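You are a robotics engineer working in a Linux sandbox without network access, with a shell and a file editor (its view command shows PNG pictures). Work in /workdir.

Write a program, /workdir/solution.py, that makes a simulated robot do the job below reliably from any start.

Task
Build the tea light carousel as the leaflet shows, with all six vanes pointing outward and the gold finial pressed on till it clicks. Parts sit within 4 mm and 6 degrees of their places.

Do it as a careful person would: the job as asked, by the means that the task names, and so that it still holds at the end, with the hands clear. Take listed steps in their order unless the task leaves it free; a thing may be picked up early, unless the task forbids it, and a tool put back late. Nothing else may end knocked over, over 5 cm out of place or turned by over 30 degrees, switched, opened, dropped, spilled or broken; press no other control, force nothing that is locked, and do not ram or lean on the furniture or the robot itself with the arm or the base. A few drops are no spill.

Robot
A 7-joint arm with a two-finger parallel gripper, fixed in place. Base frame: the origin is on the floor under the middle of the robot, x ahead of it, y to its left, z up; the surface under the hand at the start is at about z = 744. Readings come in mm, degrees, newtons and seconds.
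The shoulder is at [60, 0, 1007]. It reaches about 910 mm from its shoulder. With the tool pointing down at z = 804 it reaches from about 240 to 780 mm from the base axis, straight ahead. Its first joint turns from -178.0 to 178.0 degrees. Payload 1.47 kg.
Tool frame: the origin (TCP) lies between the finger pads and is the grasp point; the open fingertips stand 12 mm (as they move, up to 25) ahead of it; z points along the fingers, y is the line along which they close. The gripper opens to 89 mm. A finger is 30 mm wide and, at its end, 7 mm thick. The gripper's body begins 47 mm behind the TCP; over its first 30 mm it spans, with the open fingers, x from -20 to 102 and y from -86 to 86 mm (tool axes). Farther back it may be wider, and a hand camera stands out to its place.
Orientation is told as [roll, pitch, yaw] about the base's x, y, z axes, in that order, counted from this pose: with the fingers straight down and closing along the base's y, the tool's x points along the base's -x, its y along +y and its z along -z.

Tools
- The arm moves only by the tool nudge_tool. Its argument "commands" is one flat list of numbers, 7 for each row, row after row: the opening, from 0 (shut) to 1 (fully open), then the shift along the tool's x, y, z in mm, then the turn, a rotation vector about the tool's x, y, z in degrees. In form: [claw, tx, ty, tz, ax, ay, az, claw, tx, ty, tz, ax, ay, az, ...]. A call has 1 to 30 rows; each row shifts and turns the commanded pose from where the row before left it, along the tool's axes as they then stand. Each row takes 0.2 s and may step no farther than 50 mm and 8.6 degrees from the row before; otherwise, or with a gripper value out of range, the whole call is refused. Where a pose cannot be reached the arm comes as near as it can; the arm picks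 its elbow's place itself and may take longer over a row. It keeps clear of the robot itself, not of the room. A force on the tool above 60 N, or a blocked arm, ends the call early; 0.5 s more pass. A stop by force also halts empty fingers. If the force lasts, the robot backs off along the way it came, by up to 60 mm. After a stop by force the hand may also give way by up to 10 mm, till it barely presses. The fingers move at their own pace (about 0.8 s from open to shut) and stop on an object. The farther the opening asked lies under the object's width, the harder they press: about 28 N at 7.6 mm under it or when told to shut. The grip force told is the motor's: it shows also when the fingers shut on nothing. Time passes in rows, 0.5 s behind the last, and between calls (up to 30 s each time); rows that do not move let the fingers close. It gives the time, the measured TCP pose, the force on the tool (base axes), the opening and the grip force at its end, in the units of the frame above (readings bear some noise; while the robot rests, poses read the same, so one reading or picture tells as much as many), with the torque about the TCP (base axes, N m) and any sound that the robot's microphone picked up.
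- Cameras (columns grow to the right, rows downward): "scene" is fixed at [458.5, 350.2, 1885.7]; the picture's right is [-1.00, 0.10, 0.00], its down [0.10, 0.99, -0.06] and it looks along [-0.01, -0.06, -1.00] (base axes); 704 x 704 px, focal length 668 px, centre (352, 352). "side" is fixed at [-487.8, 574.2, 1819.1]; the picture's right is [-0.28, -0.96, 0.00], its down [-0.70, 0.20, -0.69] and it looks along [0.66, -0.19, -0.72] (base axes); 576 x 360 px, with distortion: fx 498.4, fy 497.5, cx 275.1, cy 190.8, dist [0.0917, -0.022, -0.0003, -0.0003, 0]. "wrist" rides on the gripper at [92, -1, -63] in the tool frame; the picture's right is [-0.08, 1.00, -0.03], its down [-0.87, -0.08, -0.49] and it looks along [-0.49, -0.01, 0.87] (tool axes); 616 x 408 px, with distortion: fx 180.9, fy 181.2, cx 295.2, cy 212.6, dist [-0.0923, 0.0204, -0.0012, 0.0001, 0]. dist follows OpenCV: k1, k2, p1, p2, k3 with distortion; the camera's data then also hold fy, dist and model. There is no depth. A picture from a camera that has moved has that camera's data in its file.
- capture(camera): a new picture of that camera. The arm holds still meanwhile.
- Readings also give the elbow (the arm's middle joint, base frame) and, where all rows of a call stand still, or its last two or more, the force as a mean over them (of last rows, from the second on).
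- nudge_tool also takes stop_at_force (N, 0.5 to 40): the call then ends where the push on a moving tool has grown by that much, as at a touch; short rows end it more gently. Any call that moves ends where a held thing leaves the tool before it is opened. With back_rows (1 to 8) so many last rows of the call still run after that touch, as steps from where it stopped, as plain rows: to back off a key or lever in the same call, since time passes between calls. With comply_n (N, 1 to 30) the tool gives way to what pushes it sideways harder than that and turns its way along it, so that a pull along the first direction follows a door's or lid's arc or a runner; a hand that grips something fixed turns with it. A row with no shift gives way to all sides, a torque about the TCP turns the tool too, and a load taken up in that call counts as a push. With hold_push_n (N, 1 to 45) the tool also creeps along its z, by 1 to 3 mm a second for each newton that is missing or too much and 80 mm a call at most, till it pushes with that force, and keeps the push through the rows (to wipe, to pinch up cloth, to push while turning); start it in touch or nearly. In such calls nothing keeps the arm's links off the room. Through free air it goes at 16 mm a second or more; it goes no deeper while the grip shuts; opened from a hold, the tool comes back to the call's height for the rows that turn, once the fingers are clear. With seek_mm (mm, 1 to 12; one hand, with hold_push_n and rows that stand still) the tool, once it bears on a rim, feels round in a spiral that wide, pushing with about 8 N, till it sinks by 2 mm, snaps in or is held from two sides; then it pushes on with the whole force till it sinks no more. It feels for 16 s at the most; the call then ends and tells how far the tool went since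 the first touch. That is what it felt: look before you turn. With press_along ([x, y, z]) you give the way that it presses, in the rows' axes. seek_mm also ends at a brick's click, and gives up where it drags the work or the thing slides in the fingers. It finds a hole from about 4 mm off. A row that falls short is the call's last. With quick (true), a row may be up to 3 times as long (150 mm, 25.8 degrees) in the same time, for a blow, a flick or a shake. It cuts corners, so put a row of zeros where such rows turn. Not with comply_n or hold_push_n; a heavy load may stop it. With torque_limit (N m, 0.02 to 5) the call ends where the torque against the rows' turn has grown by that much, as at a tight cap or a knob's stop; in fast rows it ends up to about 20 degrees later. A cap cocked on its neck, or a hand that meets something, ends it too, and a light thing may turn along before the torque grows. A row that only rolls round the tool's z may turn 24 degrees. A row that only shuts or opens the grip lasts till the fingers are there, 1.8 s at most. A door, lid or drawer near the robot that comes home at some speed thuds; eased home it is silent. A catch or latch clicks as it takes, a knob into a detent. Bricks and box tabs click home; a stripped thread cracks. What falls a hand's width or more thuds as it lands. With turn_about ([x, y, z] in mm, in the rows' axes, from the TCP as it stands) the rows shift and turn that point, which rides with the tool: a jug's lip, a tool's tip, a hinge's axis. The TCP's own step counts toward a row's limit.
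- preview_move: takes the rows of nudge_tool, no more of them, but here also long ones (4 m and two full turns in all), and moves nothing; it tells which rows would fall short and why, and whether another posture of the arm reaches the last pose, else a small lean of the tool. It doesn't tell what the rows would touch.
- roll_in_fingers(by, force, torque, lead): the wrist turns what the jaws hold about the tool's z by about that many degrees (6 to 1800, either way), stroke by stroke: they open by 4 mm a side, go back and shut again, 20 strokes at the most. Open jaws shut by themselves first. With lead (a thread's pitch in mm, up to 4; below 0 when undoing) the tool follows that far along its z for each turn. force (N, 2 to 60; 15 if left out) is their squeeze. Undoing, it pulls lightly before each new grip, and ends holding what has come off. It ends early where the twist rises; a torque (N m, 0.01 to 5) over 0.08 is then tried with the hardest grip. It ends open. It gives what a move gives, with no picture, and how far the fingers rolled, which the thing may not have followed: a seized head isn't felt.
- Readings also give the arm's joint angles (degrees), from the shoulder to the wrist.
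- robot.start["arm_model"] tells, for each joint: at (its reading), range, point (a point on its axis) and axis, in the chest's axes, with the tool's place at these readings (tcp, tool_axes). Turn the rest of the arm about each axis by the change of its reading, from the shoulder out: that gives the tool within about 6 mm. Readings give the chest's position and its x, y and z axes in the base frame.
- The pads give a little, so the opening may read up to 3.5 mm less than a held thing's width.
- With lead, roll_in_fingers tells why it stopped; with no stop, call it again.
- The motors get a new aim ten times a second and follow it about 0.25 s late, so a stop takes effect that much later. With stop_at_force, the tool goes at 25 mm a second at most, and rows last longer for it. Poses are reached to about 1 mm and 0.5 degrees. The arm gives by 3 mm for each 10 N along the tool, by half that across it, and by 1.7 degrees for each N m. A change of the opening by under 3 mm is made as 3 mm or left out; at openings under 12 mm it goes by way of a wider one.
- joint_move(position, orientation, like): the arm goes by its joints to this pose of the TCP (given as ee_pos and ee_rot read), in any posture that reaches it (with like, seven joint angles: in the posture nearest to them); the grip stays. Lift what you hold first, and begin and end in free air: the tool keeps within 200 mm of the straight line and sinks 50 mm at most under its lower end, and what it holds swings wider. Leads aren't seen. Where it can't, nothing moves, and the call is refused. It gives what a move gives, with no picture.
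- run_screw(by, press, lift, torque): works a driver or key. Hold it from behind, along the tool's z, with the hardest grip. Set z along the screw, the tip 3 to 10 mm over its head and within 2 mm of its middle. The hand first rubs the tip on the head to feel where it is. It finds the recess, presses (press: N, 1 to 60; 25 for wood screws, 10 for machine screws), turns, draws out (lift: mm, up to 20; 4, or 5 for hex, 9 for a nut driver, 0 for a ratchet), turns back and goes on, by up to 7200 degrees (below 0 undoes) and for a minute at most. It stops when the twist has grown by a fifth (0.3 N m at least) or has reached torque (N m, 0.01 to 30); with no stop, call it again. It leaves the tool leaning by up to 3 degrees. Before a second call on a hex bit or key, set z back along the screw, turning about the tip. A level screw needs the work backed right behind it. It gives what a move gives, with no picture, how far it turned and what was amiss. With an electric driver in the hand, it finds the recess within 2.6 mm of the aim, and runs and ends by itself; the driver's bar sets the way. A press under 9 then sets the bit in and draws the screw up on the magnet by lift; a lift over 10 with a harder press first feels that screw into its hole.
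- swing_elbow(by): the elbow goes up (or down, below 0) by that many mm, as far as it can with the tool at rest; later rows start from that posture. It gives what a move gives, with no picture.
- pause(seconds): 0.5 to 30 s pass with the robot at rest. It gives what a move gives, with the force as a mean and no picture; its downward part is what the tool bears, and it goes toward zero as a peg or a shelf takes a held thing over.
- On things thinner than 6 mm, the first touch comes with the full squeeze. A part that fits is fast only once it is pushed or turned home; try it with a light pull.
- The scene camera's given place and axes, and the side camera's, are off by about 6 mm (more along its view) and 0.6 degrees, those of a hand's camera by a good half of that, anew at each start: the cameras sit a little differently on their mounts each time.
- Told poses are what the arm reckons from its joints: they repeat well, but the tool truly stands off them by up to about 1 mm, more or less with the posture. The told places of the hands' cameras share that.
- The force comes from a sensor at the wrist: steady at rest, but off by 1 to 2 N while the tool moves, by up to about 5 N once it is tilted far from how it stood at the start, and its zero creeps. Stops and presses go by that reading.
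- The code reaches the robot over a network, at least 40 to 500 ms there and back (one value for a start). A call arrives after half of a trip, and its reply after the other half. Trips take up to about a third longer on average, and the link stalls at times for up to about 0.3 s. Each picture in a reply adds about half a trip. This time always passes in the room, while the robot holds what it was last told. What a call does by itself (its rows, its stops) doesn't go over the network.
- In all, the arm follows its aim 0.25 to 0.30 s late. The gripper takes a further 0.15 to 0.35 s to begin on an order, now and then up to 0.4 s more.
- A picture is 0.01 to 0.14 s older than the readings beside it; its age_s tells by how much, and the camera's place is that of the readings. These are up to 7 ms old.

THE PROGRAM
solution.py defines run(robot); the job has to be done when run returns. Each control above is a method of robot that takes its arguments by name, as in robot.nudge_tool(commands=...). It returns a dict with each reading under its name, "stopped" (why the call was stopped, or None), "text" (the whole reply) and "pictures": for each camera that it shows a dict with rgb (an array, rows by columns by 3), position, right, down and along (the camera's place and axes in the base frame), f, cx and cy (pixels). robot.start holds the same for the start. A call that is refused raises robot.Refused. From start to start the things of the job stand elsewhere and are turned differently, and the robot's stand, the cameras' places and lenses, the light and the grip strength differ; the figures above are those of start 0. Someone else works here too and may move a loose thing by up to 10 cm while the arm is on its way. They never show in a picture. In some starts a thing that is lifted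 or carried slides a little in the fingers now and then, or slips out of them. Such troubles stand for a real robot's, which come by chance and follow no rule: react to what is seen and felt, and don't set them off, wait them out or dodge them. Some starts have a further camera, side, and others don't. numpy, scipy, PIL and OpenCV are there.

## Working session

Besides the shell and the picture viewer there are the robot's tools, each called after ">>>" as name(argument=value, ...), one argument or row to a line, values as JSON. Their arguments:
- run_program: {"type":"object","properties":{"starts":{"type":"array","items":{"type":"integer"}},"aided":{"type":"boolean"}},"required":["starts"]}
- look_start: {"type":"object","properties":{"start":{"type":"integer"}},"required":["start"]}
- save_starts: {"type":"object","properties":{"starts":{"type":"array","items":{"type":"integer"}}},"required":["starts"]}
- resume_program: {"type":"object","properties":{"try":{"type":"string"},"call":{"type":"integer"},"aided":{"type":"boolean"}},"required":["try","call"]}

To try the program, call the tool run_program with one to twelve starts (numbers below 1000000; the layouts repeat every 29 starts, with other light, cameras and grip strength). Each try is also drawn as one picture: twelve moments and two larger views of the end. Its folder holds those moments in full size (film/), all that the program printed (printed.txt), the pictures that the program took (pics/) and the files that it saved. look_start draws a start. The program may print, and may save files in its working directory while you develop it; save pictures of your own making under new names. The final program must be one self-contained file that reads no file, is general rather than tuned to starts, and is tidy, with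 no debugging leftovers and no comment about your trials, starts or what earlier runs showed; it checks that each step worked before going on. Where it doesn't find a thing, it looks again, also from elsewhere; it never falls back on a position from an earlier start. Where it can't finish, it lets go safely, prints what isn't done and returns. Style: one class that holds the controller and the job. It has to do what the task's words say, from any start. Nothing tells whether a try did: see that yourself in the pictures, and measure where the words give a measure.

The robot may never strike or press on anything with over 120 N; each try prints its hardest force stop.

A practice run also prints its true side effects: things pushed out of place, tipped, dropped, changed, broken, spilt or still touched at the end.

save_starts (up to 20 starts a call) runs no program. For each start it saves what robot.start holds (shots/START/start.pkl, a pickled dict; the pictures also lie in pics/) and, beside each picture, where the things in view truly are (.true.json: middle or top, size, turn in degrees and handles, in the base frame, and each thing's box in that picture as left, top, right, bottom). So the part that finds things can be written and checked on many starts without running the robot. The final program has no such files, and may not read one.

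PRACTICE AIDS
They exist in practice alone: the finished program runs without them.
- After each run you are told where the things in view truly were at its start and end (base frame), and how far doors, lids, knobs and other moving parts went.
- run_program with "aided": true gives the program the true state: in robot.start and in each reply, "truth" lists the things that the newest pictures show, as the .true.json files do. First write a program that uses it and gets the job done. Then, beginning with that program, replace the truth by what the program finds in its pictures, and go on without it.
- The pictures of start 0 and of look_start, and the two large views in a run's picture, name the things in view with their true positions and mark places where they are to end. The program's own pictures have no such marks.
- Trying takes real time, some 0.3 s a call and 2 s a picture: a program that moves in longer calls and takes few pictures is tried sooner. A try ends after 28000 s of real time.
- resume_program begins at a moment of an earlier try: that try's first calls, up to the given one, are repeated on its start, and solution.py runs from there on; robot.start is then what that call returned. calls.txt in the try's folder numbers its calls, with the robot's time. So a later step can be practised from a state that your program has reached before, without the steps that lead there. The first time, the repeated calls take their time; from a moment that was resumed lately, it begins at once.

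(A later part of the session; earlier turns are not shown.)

```bash
cd /workdir && ls -la . dev && wc -l dev/*.py && cat dev/mk.py dev/dbg.py dev/ed.py
```

```text
.:
total 132
drwxr-xr-x  8 agent agent  4096 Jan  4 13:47 .
drwxr-xr-x 22 root  root   4096 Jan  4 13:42 ..
drwxr-xr-x  2 agent agent  4096 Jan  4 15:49 dev
drwxr-xr-x  2 agent agent  4096 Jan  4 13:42 pics
drwxr-xr-x 24 agent agent  4096 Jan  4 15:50 runs
drwxr-xr-x 42 agent agent  4096 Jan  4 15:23 shots
-rw-r--r--  1 agent agent 98609 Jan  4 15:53 solution.py
drwxr-xr-x  3 agent agent  4096 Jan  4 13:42 start0
drwxr-xr-x  2 agent agent  4096 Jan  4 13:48 v

dev:
total 220
drwxr-xr-x 2 agent agent  4096 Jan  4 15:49 .
drwxr-xr-x 8 agent agent  4096 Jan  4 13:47 ..
-rw-r--r-- 1 agent agent  1994 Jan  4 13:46 base.py
-rw-r--r-- 1 agent agent  1796 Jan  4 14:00 col.py
-rw-r--r-- 1 agent agent  5983 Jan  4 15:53 dbg.py
-rw-r--r-- 1 agent agent  5987 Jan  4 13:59 dims.py
-rw-r--r-- 1 agent agent   946 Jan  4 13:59 dims2.py
-rw-r--r-- 1 agent agent  1670 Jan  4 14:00 dims3.py
-rw-r--r-- 1 agent agent  2005 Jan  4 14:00 dims4.py
-rw-r--r-- 1 agent agent   548 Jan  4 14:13 ed.py
-rw-r--r-- 1 agent agent  1309 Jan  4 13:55 expl.py
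-rw-r--r-- 1 agent agent  2058 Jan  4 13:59 fit0.py
-rw-r--r-- 1 agent agent  6137 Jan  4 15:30 geom.py
-rw-r--r-- 1 agent agent  4178 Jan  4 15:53 head.py
-rw-r--r-- 1 agent agent 11189 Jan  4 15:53 job1.py
-rw-r--r-- 1 agent agent 19270 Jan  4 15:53 job2.py
-rw-r--r-- 1 agent agent 20888 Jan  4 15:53 job3.py
-rw-r--r-- 1 agent agent  4765 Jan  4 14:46 kin.py
-rw-r--r-- 1 agent agent   375 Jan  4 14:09 mk.py
-rw-r--r-- 1 agent agent   305 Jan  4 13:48 mont.py
-rwxr-xr-x 1 agent agent    96 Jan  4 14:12 p
-rwxr-xr-x 1 agent agent  1255 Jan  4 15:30 q
-rwxr-xr-x 1 agent agent   129 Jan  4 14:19 rs
-rw-r--r-- 1 agent agent 11375 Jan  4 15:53 shapes.py
-rw-r--r-- 1 agent agent  1324 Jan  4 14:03 t1.py
-rw-r--r-- 1 agent agent  1218 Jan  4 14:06 t2.py
-rw-r--r-- 1 agent agent   801 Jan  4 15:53 t3.py
-rw-r--r-- 1 agent agent   647 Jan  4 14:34 t4.py
-rw-r--r-- 1 agent agent  4573 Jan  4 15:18 tl.py
-rw-r--r-- 1 agent agent 14810 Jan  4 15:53 view.py
-rw-r--r-- 1 agent agent  1848 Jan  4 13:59 view0.py
-rwxr-xr-x 1 agent agent   404 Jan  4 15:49 w
-rwxr-xr-x 1 agent agent   106 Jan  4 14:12 x
    36 dev/base.py
    32 dev/col.py
    93 dev/dbg.py
    67 dev/dims.py
    14 dev/dims2.py
    17 dev/dims3.py
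    21 dev/dims4.py
    11 dev/ed.py
    22 dev/expl.py
    36 dev/fit0.py
   134 dev/geom.py
   123 dev/head.py
   219 dev/job1.py
   326 dev/job2.py
   389 dev/job3.py
    85 dev/kin.py
     6 dev/mk.py
     7 dev/mont.py
   199 dev/shapes.py
    21 dev/t1.py
    20 dev/t2.py
    13 dev/t3.py
     9 dev/t4.py
    72 dev/tl.py
   266 dev/view.py
    38 dev/view0.py
  2276 total
import sys
def rd(f): return open(f'/workdir/dev/{f}.py').read().rstrip('\n')+'\n'
def prod(): return '\n\n'.join(rd(f) for f in ['head','geom','shapes','kin','view','job1'])+rd('job2')+rd('job3')
if __name__=='__main__':
    extra='' if sys.argv[1:]==['final'] else '\n\n'+rd('dbg')+'\n'+'\n'.join(sys.argv[1:])+'\n'
    open('/workdir/solution.py','w').write(prod()+extra)
import pickle, time, os, traceback
np.set_printoptions(suppress=True, precision=2, linewidth=200)
UPTO = None; TRIES = 6; SKIP = ()
def P(p): return None if p is None else (p.p, p.R)
def U(p): return None if p is None else Pose(*p)
class Counting:
    def __init__(s, r): s.r, s.n, s.start, s.Refused = r, 0, r.start, r.Refused
    def __getattr__(s, name):
        def f(**k):
            s.n += 1; d = getattr(s.r, name)(**k)
            if name == 'capture': s.pic = d['pictures'][k['camera']]
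            else:
                snd = [l for l in d['text'].split('\n') if 'sound' in l or 'heard' in l or 'click' in l]
                if d['stopped'] or snd: print('  !', s.n, (d['stopped'] or '').replace('the force on the tool changed by as much as was asked', 'touch').split('; the commanded')[0], snd, d['ft_force'])
            return d
        return f
class Dbg(Carousel):
    log = []
    def report(s, *a): print(s.robot.n, '%.0fs' % s.reply['time'], *[round(float(x), 3 if abs(x - 0.96) < 0.05 else 2) if isinstance(x, float) else x for x in a])
    def state(s):
        T = s.things
        return dict(scale=s.scale, level=s.level, table=s.table, mounts={k: P(v) for k, v in s.mounts.items()}, camera=P(s.camera), aim=P(s.aim), opening=s.opening,
            things=[(t.name, P(t.pose), t.seen_close, T.index(t.bearer) if t.bearer else None, t.slot) for t in T], in_hand=P(s.in_hand), held=T.index(s.held) if s.held else None,
            grasp=s.grasp and (P(s.grasp[0]), *s.grasp[1:]), tool=P(s.tool), width=s.width, joints=s.joints)
    def restore(s, d):
        s.scale, s.level, s.table, s.opening = d['scale'], d['level'], d['table'], d['opening']
        s.mounts = {k: U(v) for k, v in d['mounts'].items()}; s.camera, s.aim, s.in_hand = U(d['camera']), U(d['aim']), U(d['in_hand'])
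        s.kinds = make_kinds(s.scale); s.things = [Thing(s.kinds[n], U(p)) for n, p, *_ in d['things']]
        for t, (_, _, c, b, sl) in zip(s.things, d['things']):
            t.seen_close, t.slot = c, sl
            if b is not None: t.bearer = s.things[b]; t.bearer.riders.append(t)
        s.held = None if d['held'] is None else s.things[d['held']]
        s.grasp = d['grasp'] and Grasp(U(d['grasp'][0]), *d['grasp'][1:])
        s.tool, s.width, s.joints = U(d['tool']), d['width'], d['joints']
    pending = None
    def flush(s):
        if s.pending:
            s.pending['after'] = s.state()
            with open('log.pkl', 'ab') as f: pickle.dump(s.pending, f)
        s.pending = None
    def look(s, camera='wrist'):
        s.flush(); v = super().look(camera)
        s.pending = dict(n=s.robot.n, cam=camera, pic={k: x for k, x in s.robot.pic.items() if k != 'rgb'}, before=s.state(), by=traceback.extract_stack()[-2].name)
        return v
    def follow(s, path, **o):
        s.flush(); return super().follow(path, **o)
    def feel(s, *l, **o):
        r = super().feel(*l, **o); s.report('  feel', r, 'off', s.tool.p - l[-1][0].p, 'F', s.reply['ft_force']); return r
    def set_fingers(s, o):
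        super().set_fingers(o); s.report('  fingers', float(o), s.width, s.reply['grip_force'], 'F', s.reply['ft_force'])
    def travel(s, goal):
        super().travel(goal); q = s.arm.solve(goal.p, goal.R)[0][0]
        if np.abs(s.joints - q)[3:].max() > 25: s.report('  travel', s.joints.round(), 'planned', q.round())
    def free_slots(s, name): return [] if name in SKIP else super().free_slots(name)
    def recognise(s, t, v, **k):
        p = t.pose; r = super().recognise(t, v, **k)
        if not k or not r: s.report('  recognise', t.name, k, r, float(s.score), t.pose.p.round(), t.pose.p - p.p, float(t.pose.R[2, 2]))
        return r
    def look_at_hold(s):
        p, h = s.in_hand, s.hold; s.gain = ()
        try: return super().look_at_hold()
        finally:
            r = bool(h) and s.hold is not h
            if r or apart(p, s.in_hand)[0] > 0.5 or apart(p, s.in_hand)[1] > 1 or s.gain and s.gain[1] < 0.45: s.report('  inhand', r, s.in_hand.p - p.p, turn_of(s.in_hand.R @ p.R.T), *s.gain)
    def measure_bearer(s, b, *a, **k):
        p = b.pose
        try: return super().measure_bearer(b, *a, **k)
        finally: s.report('  bearer', b.pose.p - p.p, turn_of(b.pose.R @ p.R.T), 'tilt', b.pose.R[:2, 2] * 57.3, s.gain)
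    def plan_picking(s, t, *a, **k):
        t0 = time.process_time(); c, g = super().plan_picking(t, *a, **k)
        R = g and (t.pose @ g.pose).R
        s.report('  plan', *a, float(c), *(('az %.0f' % azimuth_of(R[:, 0]), 'z', R[:, 2], 'gc %.1f' % g.cost) if g else ()), 'cpu %.1f' % (time.process_time() - t0)); return c, g
    def calibrate(s):
        super().calibrate(); s.report('calibrated', s.scale, s.level, s.the('base').pose.p, azimuth_of(s.the('base').pose.R[:, 0]), *[np.r_[m.p, turn_of(m.R)] for m in s.mounts.values()])
    def sight_base(s, *a):
        r = super().sight_base(*a); s.report('  sight', r.support, r.pose.p, turn_of(r.pose.R)); return r
    def build_in(s, name):
        s.report('=====', name)
        if name == UPTO: raise SystemExit
        return super().build_in(name)
    def drag_clear(s, t): s.report('DRAG', t.pose.p); return super().drag_clear(t)
    def put_down(s): s.report('PUTDOWN'); return super().put_down()
    def count_as_built(s, t):
        r = super().count_as_built(t); by = traceback.extract_stack()[-2].name
        if r != (by == 'check_seat'): s.report('ADOPT', by, r)
        return r
    def survey(s, *a):
        super().survey(*a); s.report('survey', {k.name: k.count - len(s.all(k.name)) for k in s.kinds.values() if k.count != len(s.all(k.name))})
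def run(robot):
    pickle.dump(dict(robot.start), open('start.pkl', 'wb')); j = Dbg(Counting(robot)); t0 = time.time()
    try: j.run()
    except (Exception, SystemExit): traceback.print_exc(limit=-3, file=__import__('sys').stdout)
    j.flush(); print('END', j.next_step() and j.next_step()[0], 'cpu', round(time.process_time()), 'real', round(time.time() - t0)); print(' \n' * 1500)
def rep(f,a,b,n=1):
    p=f'/workdir/dev/{f}.py';s=open(p).read()
    assert a in s,(f,a[:60]);open(p,'w').write(s.replace(a,b) if n==0 else s.replace(a,b,n))
def meth(f,name,new):
    """replace a def (method or function) by new text"""
    import re
    p=f'/workdir/dev/{f}.py';s=open(p).read()
    m=re.search(r'^( *)def '+name+r'\(',s,re.M);assert m,name
    e=re.search(r'\n\n+(?= {0,%d}\S)'%len(m.group(1)),s[m.start():])
    end=m.start()+e.start() if e else len(s.rstrip('\n'))
    open(p,'w').write(s[:m.start()]+new.strip('\n')+s[end:])
```

```bash
cd /workdir && cat dev/head.py dev/geom.py dev/shapes.py
```

```text
import copy
import re
from collections import Counter, namedtuple
from contextlib import suppress
from functools import cached_property, lru_cache, partial
from itertools import islice, product

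import cv2
import numpy as np
from scipy.optimize import least_squares
from scipy.spatial import ConvexHull, cKDTree
from scipy.spatial.transform import Rotation

UP = np.array([0.0, 0.0, 1.0])
FINGERS_DOWN = np.diag([-1.0, 1.0, -1.0])
FULL_OPENING = 88.8

# The kit's measures in mm for a base of 224 mm, each from its part's own origin.
BASE_TOP, RING_TOP, SOCKET_TOP, RING_ORBIT = 19.7, 24.5, 49.5, 85.0
SPINDLE_FOOT, COLLAR_TOP, SHAFT_TOP, PIN_TOP, BLOCK_TOP = 34.0, 7.0, 141.6, 171.1, 40.0
DISC_TOP, PEG_TOP, PEG_ORBIT = 5.9, 14.6, 35.0
HUB_TOP, HOLE_ORBIT, FINIAL_TOP, BALL_RADIUS = 15.8, 20.0, 44.9, 9.65
STEM_HALF, VANE_PEG = 5.9, 19.4

# Colour classes: mean and spread of log(R/G), log(B/G) and log(G), each taken against the table's.
PAINTS = [
    ("table", (0.00, 0.00, 0.00), (0.06, 0.09, 0.25)),
    ("table", (0.04, -0.03, -0.45), (0.07, 0.11, 0.35)),
    ("green", (-0.47, -0.46, 0.00), (0.17, 0.19, 0.45)),
    ("red", (1.10, 0.18, -0.50), (0.22, 0.16, 0.42)),
    ("red", (0.72, 0.13, 0.05), (0.11, 0.12, 0.24)),
    ("wood", (0.37, -0.09, 0.55), (0.07, 0.10, 0.25)),
    ("wood", (0.43, -0.24, 0.15), (0.07, 0.11, 0.28)),
    ("brown", (0.50, 0.00, -0.45), (0.10, 0.13, 0.36)),
    ("brown", (0.41, 0.07, 0.00), (0.06, 0.08, 0.22)),
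    ("gold", (0.45, -0.85, 0.20), (0.12, 0.35, 0.50)),
    ("white", (0.22, 0.15, 0.75), (0.05, 0.08, 0.28)),
    ("grey", (0.18, 0.15, -0.40), (0.07, 0.10, 0.70)),
]

ROUND = ("base", "turntable", "hub", "spindle", "tea light", "tree", "finial")

# How far a thing may stray in x, y, z (mm) and about them (degrees), on the table or on other things.
SLIDING = (5, 5, 0.05, 0.02, 0.02, 5)
LEANING = (5, 5, 5, 8, 8, 5)

# By how much the fingers open to let go of a part.
RELEASE = 5.0

# Where a part is offered to its seat, in mm toward the camera and across; a new look precedes each group.
SEARCH = ([(0, 0)], [(0, 0), (1.3, 0), (-1.3, 0)], [(0, 1.3), (0, -1.3), (2.6, 0), (-2.6, 0)])

# How often one step is tried.
TRIES = 12

Fit = namedtuple("Fit", "pose support supports covariance")

# The tool's pose in the part's frame; short is how far above its seat the part has to be let go.
Grasp = namedtuple("Grasp", "pose width opening short cost firm")

# The leaflet's steps in their order: where each part sits on its bearer, and how deep it goes in.
Seat = namedtuple("Seat", "bearer height orbit depth")
STEPS = {
    "tea light": Seat("base", BASE_TOP, RING_ORBIT, RING_TOP - BASE_TOP),
    "spindle": Seat("base", BASE_TOP + SPINDLE_FOOT, 0, SOCKET_TOP - BASE_TOP),
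    "turntable": Seat("spindle", COLLAR_TOP, 0, PIN_TOP - COLLAR_TOP),
    "tree": Seat("turntable", DISC_TOP, PEG_ORBIT, PEG_TOP - DISC_TOP),
    "hub": Seat("spindle", SHAFT_TOP, 0, PIN_TOP - SHAFT_TOP),
    "finial": Seat("hub", HUB_TOP, 0, PIN_TOP - SHAFT_TOP - HUB_TOP),
    "vane": Seat("hub", HUB_TOP + STEM_HALF, HOLE_ORBIT, VANE_PEG - STEM_HALF),
}


class Trouble(Exception):
    """A step did not go as planned."""


def unit(v):
    return v / np.maximum(np.linalg.norm(v, axis=-1, keepdims=True), 1e-12)


def best(scored):
    """Of (score, anything) pairs, the one with the highest score."""
    return max(scored, key=lambda pair: pair[0])


def turn(vector):
    """Rotation matrix of a rotation vector in degrees."""
    return Rotation.from_rotvec(vector, degrees=True).as_matrix()


def turn_of(R):
    return Rotation.from_matrix(R).as_rotvec(degrees=True)


def rx(a):
    return turn([a, 0, 0])


def ry(a):
    return turn([0, a, 0])


def rz(a):
    return turn([0, 0, a])


def toward(azimuth):
    a = np.radians(azimuth)
    return np.stack([np.cos(a), np.sin(a), 0 * a], -1)


def azimuth_of(v):
    return float(np.degrees(np.arctan2(v[1], v[0])))


def wrap(angle, period=360.0):
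    return (angle + period / 2) % period - period / 2


def hand(azimuth, lean=0.0):
    """Fingers down with the camera toward the azimuth; a positive lean lowers the camera."""
    return rz(azimuth) @ np.diag([1.0, -1.0, -1.0]) @ ry(-lean)
class Pose:
    """A place and axes; poses chain with @."""

    def __init__(self, p=(0, 0, 0), R=None):
        self.p = np.array(p, float)
        self.R = np.eye(3) if R is None else np.array(R, float)

    def __matmul__(self, other):
        return Pose(self.p + self.R @ other.p, self.R @ other.R)

    def __call__(self, points):
        return np.asarray(points, float) @ self.R.T + self.p

    def inv(self):
        return Pose(-self.p @ self.R, self.R.T)

    def shifted(self, by):
        return Pose(self.p + by, self.R)

    def raised(self, by):
        return self.shifted(by * UP)

    def twisted(self, twist):
        """Shifted by twist[:3] and turned about its own place by twist[3:], in outer axes."""
        return Pose(self.p + twist[:3], turn(twist[3:]) @ self.R)


class Solid:
    """A convex body lofted through polygons, with points along its edges."""

    def __init__(self, rings, paint, pitch=2.0, mark=False):
        rings = np.array(rings, float)
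        self.rings, self.paint, self.pitch, self.mark = rings, paint, pitch, mark
        self.corners = rings.reshape(-1, 3)
        self.middle = middle = self.corners.mean(0)
        self.radius = np.linalg.norm(self.corners - middle, axis=1).max()
        after = np.roll(rings, -1, 1)

        def outward(normals, at):
            return unit(normals) * np.sign(((at - middle) * normals).sum(-1, keepdims=True))

        sides = outward(np.cross(after[1:] - rings[:-1], rings[1:] - after[:-1]), rings[:-1])
        ends = rings[[0, -1]]
        caps = outward(np.cross(ends, np.roll(ends, -1, 1)).sum(1), ends[:, 0])
        self.normals = np.vstack([sides.reshape(-1, 3), caps])
        self.offsets = (self.normals * np.vstack([rings[:-1].reshape(-1, 3), ends[:, 0]])).sum(1)
        tiers = np.concatenate([np.broadcast_to(caps[0], sides[:1].shape), sides,
                                np.broadcast_to(caps[1], sides[:1].shape)])
        around = np.stack([rings, after, tiers[:-1], tiers[1:]], 2)
        along = np.stack([rings[:-1], rings[1:], sides, np.roll(sides, 1, 1)], 2)
        if mark:
            edges = around[-1][:, [0, 1, 3, 3]]
        else:
            edges = np.vstack([around.reshape(-1, 4, 3), along.reshape(-1, 4, 3)])
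        counts = np.maximum(1, (np.linalg.norm(edges[:, 1] - edges[:, 0], axis=1) / pitch + 0.437).astype(int))
        share = np.concatenate([(np.arange(n) + 0.5) / n for n in counts])[:, None]
        a, b, left, right = np.repeat(edges, counts, 0).transpose(1, 0, 2)
        self.edges = np.stack([a + share * (b - a), unit(b - a), left, right], 1)

    def placed(self, pose):
        return Solid(pose(self.rings), self.paint, self.pitch, self.mark)

    def distance(self, points):
        return (points @ self.normals.T - self.offsets).max(-1)

    def hides(self, points, eye, grow):
        """Which points this body, grown by so much, hides from the eye."""
        start = points @ self.normals.T - self.offsets - grow
        slope = (eye - points) @ self.normals.T
        at = -start / np.where(np.abs(slope) < 1e-9, 1e-9, slope)
        enters = np.where(slope <= -1e-9, at, 0).max(1, initial=0)
        leaves = np.where(slope > -1e-9, at, 1).min(1, initial=1)
        return enters < leaves


def lathe(profile, paint, at=(0, 0), sides=None, **more):
    """A round body from (radius, height) pairs."""
    sides = sides or int(np.clip(10 * np.sqrt(max(r for r, _ in profile)) + 0.37, 16, 96))
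    circle = toward(np.arange(sides) * 360 / sides)
    return Solid([r * circle + [at[0], at[1], z] for r, z in profile], paint, **more)


def prism(outline, low, high, paint, **more):
    return Solid([[(x, y, z) for x, y in outline] for z in (low, high)], paint, **more)


def box(xs, ys, zs, paint, **more):
    return prism([(xs[0], ys[0]), (xs[1], ys[0]), (xs[1], ys[1]), (xs[0], ys[1])], *zs, paint, **more)


def round_hole(radius, z, at=(0, 0)):
    return lathe([(radius, z - 0.1), (radius, z)], "hole", at, mark=True)


def square_hole(x, half, z):
    return box((x - half, x + half), (-half, half), (z - 0.1, z), "hole", mark=True)


class Shape:
    """A union of convex bodies, with the rims of its holes as marks. Edges count up to span from its axis."""

    def __init__(self, parts, scale=1.0, creases=True, span=np.inf):
        self.parts = [Solid(s.rings * scale, s.paint, s.pitch * scale, s.mark) for s in parts]
        self.solids = [s for s in self.parts if not s.mark]
        edges = np.vstack([s.edges for s in self.parts])
        paints = np.concatenate([[s.paint] * len(s.edges) for s in self.parts])
        near = np.hypot(*edges[:, 0, :2].T) < span
        self.edges, self.paints = edges[near], paints[near]
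        fold = (self.edges[:, 2] * self.edges[:, 3]).sum(1)
        self.sharp = creases & (fold < 0.82) | (self.paints == "hole")
        self.corners = np.vstack([s.corners for s in self.solids])
        self.middle = (self.corners.min(0) + self.corners.max(0)) / 2
        self.radius = np.linalg.norm(self.corners - self.middle, axis=1).max()

    def hides(self, points, eye, grow):
        hidden, rays = np.zeros(len(points), bool), unit(points - eye)
        for solid in self.solids:
            to_middle = solid.middle - eye
            ask = ~hidden & (to_middle @ to_middle - (rays @ to_middle) ** 2 < (solid.radius + 2 * abs(grow)) ** 2)
            if ask.any():
                hidden[ask] = solid.hides(points[ask], eye, grow)
        return hidden

    def seen_edges(self, pose, view, blockers=(), among=True):
        """Indices of the edge points that show as lines in the view."""
        eye = pose.inv()(view.at)
        facing = ((eye - self.edges[:, :1]) * self.edges[:, 2:]).sum(2) > 0
        index = np.flatnonzero(among & np.where(self.sharp, facing.any(1), facing[:, 0] != facing[:, 1]))
        index = index[view.shows(pose(self.edges[index, 0]))]
        index = index[~self.hides(self.edges[index, 0], eye, -0.12)]
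        for shape, place in blockers:
            local = place.inv()
            index = index[~shape.hides((local @ pose)(self.edges[index, 0]), local(view.at), 1.2)]
        return index
def ball(radius, z):
    return [(max(radius * np.cos(a), 0.05), z + radius * np.sin(a)) for a in np.radians(np.arange(-90, 91, 15))]


def resting(z=0.0, pitch=0.0, roll=0.0):
    return Pose([0, 0, z], ry(pitch) @ rx(roll))


class Kind:
    """One sort of thing: its shape, its main colour and the ways in which it can lie.

    period is the turn about its own z that leaves it unchanged, 0 for any turn."""

    def __init__(self, name, scale, parts, paint, count=1, period=0, rests=(resting(),), face=None):
        self.name, self.paint, self.count, self.period = name, paint, count, period
        self.shape = Shape(parts, scale)
        self.rests = [Pose(rest.p * scale, rest.R) for rest in rests]
        painted = Shape(face, scale).solids if face else [s for s in self.shape.solids if s.paint == paint]
        self.face = [np.vstack([s.corners, s.edges[::7, 0]]) for s in painted]

    def centred(self, rest):
        """A way of lying, with the thing's middle over the origin."""
        return rest.shifted(-rest(self.shape.middle) * [1, 1, 0])

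    def yaws(self, rest, spot):
        """The turns that are worth trying for one that lies at a spot."""
        if self.name == "leaflet":
            return azimuth_of(spot) + np.arange(-70, 71, 10)
        if rest.R[2, 2] < 0.9999:
            return np.arange(0, 360, 10)
        return [0] if self.name in ROUND else np.arange(0, self.period, 10)


def make_kinds(scale):
    """The kit and the things around it, in mm for a base of 224 mm."""
    quarters = toward(np.arange(0, 360, 90))
    base = [lathe([(112, 0), (112, 16.5), (109.3, 19.7)], "red"),
            lathe([(9, 19.7), (9, SOCKET_TOP)], "gold"), round_hole(5.95, SOCKET_TOP)]
    for at in RING_ORBIT * quarters:
        base += [lathe([(23.05, 19.7), (23.05, 24.5)], "gold", at), round_hole(20.6, 24.5, at)]
    spindle = [lathe([(3, -SPINDLE_FOOT), (4, 2 - SPINDLE_FOOT), (4, 0)], "gold"), lathe([(12, 0), (12, COLLAR_TOP)], "wood"),
               lathe([(7, COLLAR_TOP), (7, SHAFT_TOP - 2), (6, SHAFT_TOP)], "wood", pitch=3),
               lathe([(3.9, SHAFT_TOP), (3.9, PIN_TOP - 2), (2.9, PIN_TOP)], "gold")]
    turntable = [lathe([(48.9, 0), (48.9, DISC_TOP)], "white"), lathe([(13, DISC_TOP), (13, 27.7)], "white"),
                 round_hole(7.5, 27.7)]
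    turntable += [lathe([(2.9, DISC_TOP), (2.9, PEG_TOP - 1), (2.3, PEG_TOP)], "wood", at)
                  for at in PEG_ORBIT * quarters]
    tree = [lathe([(10.95, 0), (10.95, 16)], "wood"), lathe([(10.65, 16), (6, 29.7)], "green"),
            lathe([(8.9, 29.7), (3.95, 43.7)], "green"), lathe([(6.8, 43.7), (0.6, 58)], "green")]
    hub = [lathe([(28.5, 0), (28.5, HUB_TOP)], "red")]
    hub += [square_hole(HOLE_ORBIT, half, z).placed(Pose(R=rz(a)))
            for a in range(0, 360, 60) for half, z in ((4.65, HUB_TOP), (3.5, HUB_TOP - 1.3))]
    finial = [lathe([(9.95, 0), (9.95, 24), (5.4, 26.8)], "gold"), lathe(ball(BALL_RADIUS, FINIAL_TOP - BALL_RADIUS), "gold")]
    square = np.array([(-1, -1, 0), (1, -1, 0), (1, 1, 0), (-1, 1, 0)])
    blade = [(31.4, -9), (88.1, -22.8), (100, -14.9), (100, 14.9), (88.1, 22.8), (31.4, 9)]
    vane = [box((-4.9, 37.1), (-5, 5), (-STEM_HALF, STEM_HALF), "wood"),
            Solid([half * square - z * UP for half, z in ((2.3, VANE_PEG), (3, VANE_PEG - 1), (3, STEM_HALF))], "wood"),
            prism(blade, -1, 1, "wood").placed(Pose(R=rx(30)))]
    leaflet, sheet = ([Solid([[(0, y, 0), (156, y, 257), (x, y, z)] for y in (-212, 212)], "white", pitch=10)]
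                      for x, z in ((290, 0), (157, 256)))
    kinds = [
        Kind("leaflet", 1.0, leaflet, "white", period=360, face=sheet),
        Kind("base", scale, base, "red", period=90),
        Kind("rack", scale, [box((-150, 150), (-22, 22), (-13, 13), "brown", pitch=4)], "brown", period=180,
             rests=(resting(13), resting(22, roll=90))),
        Kind("block", scale, [box((-35.5, 35.5), (-35.5, 35.5), (0, BLOCK_TOP), "brown")], "brown", period=90),
        Kind("turntable", scale, turntable, "white", period=90),
        Kind("hub", scale, hub, "red", period=60),
        Kind("spindle", scale, spindle, "wood", rests=(resting(BLOCK_TOP), resting(12.2, 92.1))),
        Kind("vane", scale, vane, "wood", 6, 360,
             (resting(18.6, 10, -29), resting(16.6, 7.4, -41), resting(32, 2), resting(6.5, -7.4, -80),
              resting(7.2, 0, 165.3), resting(7.7, 0, 133))),
        Kind("tea light", scale, [lathe([(18.95, 0), (18.95, 15.4)], "white")], "white", 4,
             face=[lathe([(18.95, 14), (18.95, 15.4)], "white")]),
        Kind("tree", scale, tree, "green", 4, rests=(resting(), resting(13.1, 98.4))),
        Kind("finial", scale, finial, "gold", rests=(resting(9.95, 90), resting())),
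    ]
    return {kind.name: kind for kind in kinds}


def tip_ahead(opening):
    """How far the fingertips stand ahead of the TCP; they swing on 55 mm links."""
    return np.sqrt(55**2 - (opening / 2 - 9) ** 2) - 29.9


@lru_cache(maxsize=None)
def gripper_shape(opening):
    """Fingers, links and body in the tool frame."""
    half, tip = opening / 2, tip_ahead(opening)
    swing = np.arcsin((half - 9) / 55) + np.radians(26.5)
    inner = [(half + 1, tip - 41), (half + 15, tip - 41), (half + 16, tip - 50), (27, -77), (13, -77)]
    outer = [(half + 15, tip - 42), (half + 31, tip - 56), (35 + 58 * np.sin(swing), 58 * np.cos(swing) - 91), (38, -96)]
    parts = []
    for side in (1, -1):
        parts += [box((-15, 15), (side * half, side * (half + 6.5)), (tip - 41, tip), "pad"),
                  box((-8, 8), (side * (half + 6), side * (half + 13)), (tip - 44, tip - 12), "grey")]
        parts += [Solid([[(x, side * y, z) for y, z in outline] for x in (-width, width)], "grey")
                  for outline, width in ((inner, 15), (outer, 7))]
    parts.append(Solid([[(-x, -52, z), (x, -52, z), (x, 52, z), (-x, 52, z)] for x, z in ((21, -45), (38, -150))], "white"))
    parts.append(box((-56, -28), (-27, 27), (-122, -80), "grey"))
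    return Shape(parts)


def skin(solids, pitch=7.0):
    """Points all over the surfaces of convex bodies."""
    points = []
    for solid in solids:
        spans = [np.arange(lo + 0.5, hi, pitch) for lo, hi in zip(solid.corners.min(0), solid.corners.max(0))]
        grid = np.stack(np.meshgrid(*spans), -1).reshape(-1, 3)
        depth = grid @ solid.normals.T - solid.offsets
        nearest, depth = depth.argmax(1), depth.max(1)
        shell = (depth < 0) & (depth > -pitch)
        creases = solid.edges[(solid.edges[:, 2] * solid.edges[:, 3]).sum(1) < 0.82, 0]
        points += [(grid - depth[:, None] * solid.normals[nearest])[shell], solid.corners, creases[::3]]
    return np.vstack(points)


def round_grasps(name, scale, lying):
    """Grasps across a round part, with the tool leaning in the part's x-z plane."""
    radius, low, along, play = {"tea light": (18.95, 5.6, 8, 12), "spindle": (7, 114, 100, 14),
                                "turntable": (13, 7.6, 16, 12), "tree": (10.95, 2.8, 7, 10),
                                "hub": (28.5, 3.5, 8, 10), "finial": (9.95, 6, 10, 10)}[name]
    width, grasps = 2 * radius * scale, []
    leans = (45, 53, 61, 75, 90, 105, 120) if lying else (34, 40) if name == "turntable" else (0, 10, 18, 26, 34)
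    for lean in sorted({side * lean for lean in leans for side in (1, -1)}):
        R = hand(0, lean)
        reach, sink = 15 * np.abs(R[[0, 2], 0])
        if lying:
            tip = [np.sign(lean) * (reach + 2.2 - width / 2), 0, along * scale]
        else:
            tip = [np.sign(lean) * (-1 if name == "turntable" else -5), 0, low * scale + sink]
        grasps.append(Grasp(Pose(tip - tip_ahead(width) * R[:, 2], R), width, width + play,
                            max(0, 1.8 + sink - tip[2]), (lean / 45) ** 2 + 0.2 * (lean < 0), abs(lean) < 65))
    return grasps


def vane_grasps(shape):
    """Grasps on a vane's stem that miss its peg and its blade.

    The firm ones lie on the stem's flats, from above. Those from below lean far enough to turn the vane over."""
    stem, rest, grasps = skin(shape.solids[:1], 1.0), skin(shape.solids[1:], 2.0), []
    neck = shape.solids[2].corners[:, 0].min()
    ways = [*product((0, 180), (0, 6, 12), range(-40, 41, 10), (-1, 0.5, 2, 3.5), [neck - 17.5]),
            *product((0, 180), (20, 30, 42), range(-30, 31, 10), (2, 3.5, 5, 6.5), [neck - 17.5]),
            *product((0, 180), (70, 80), (-10, 0, 10), (1, 3), [neck - 11.5]),
            *product([0], (180, 187, 195, 215), (-55, -62), (-14, -13, -12, -11, -10), [neck - 10])]
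    for side, roll, lean, depth, along in ways:
        R, askew = rx(roll) @ hand(side, lean), abs(wrap(roll, 90))
        width = np.ptp(stem @ R[:, 1])
        tip = Pose(rx(roll) @ [along, 0, -depth], R)
        held, others = tip.inv()(stem), tip.inv()(rest)
        slack = 1.5 if askew > 15 else 0
        held = held[(np.abs(held[:, 0]) < 15) & (held[:, 2] < -slack), 1]
        area = min((held > width / 2 - 1.5).sum(), (held < 1.5 - width / 2).sum())
        in_the_way = (np.abs(others[:, 0]) < 16.5) & (others[:, 2] < 0.5) & (np.abs(others[:, 1]) > width / 2 + slack)
        if area > 40 and not in_the_way.any():
            cost = 300 / area + 0.06 * askew + (lean / 35) ** 2 + side / 180
            grasps.append(Grasp(tip @ Pose(-tip_ahead(width) * UP), width, width + 7, 0, cost, roll < 15 and area > 90))
    return grasps


class Thing:
    """A thing on the table. Once built in, it has a bearer and a slot on it."""

    def __init__(self, kind, pose):
        self.kind, self.name = kind, kind.name
        self.seen_close = False
        self.bearer = self.slot = None
        self.riders = []
        self.pose = pose
        self.move_to(pose)

    def move_to(self, pose):
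        """Takes the riders along, and notes the room that the thing and all that is under it take up."""
        for rider in self.riders:
            rider.move_to(pose @ self.pose.inv() @ rider.pose)
        self.pose, self.middle, self.columns = pose, pose(self.kind.shape.middle), []
        for solid in self.kind.shape.solids:
            corners = pose(solid.corners)
            corners = np.vstack([corners, corners - 400 * UP])
            faces = np.unique(ConvexHull(corners).equations.round(5), axis=0)
            self.columns.append((corners.min(0), corners.max(0), faces))

    def with_riders(self):
        """The shape of the thing together with what sits on it."""
        riders = [solid.placed(self.pose.inv() @ rider.pose) for rider in self.riders for solid in rider.kind.shape.solids]
        return Shape(self.kind.shape.parts + riders, span=self.kind.shape.radius + 20)

    def distance(self, points, margins, far):
        """The least distance of points, each less its margin, as long as it is under far."""
        near = np.hypot(*(points - self.middle)[:, :2].T) < self.kind.shape.radius + margins + far
        points, margins, least = points[near], margins[near], far
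        for low, high, faces in self.columns if near.any() else ():
            outside = np.maximum(low - points, points - high).max(1)
            near = outside < margins + least
            if near.any():
                gaps = np.maximum((points[near] @ faces[:, :3].T + faces[:, 3]).max(1), outside[near])
                least = min(least, (gaps - margins[near]).min())
        return least
```

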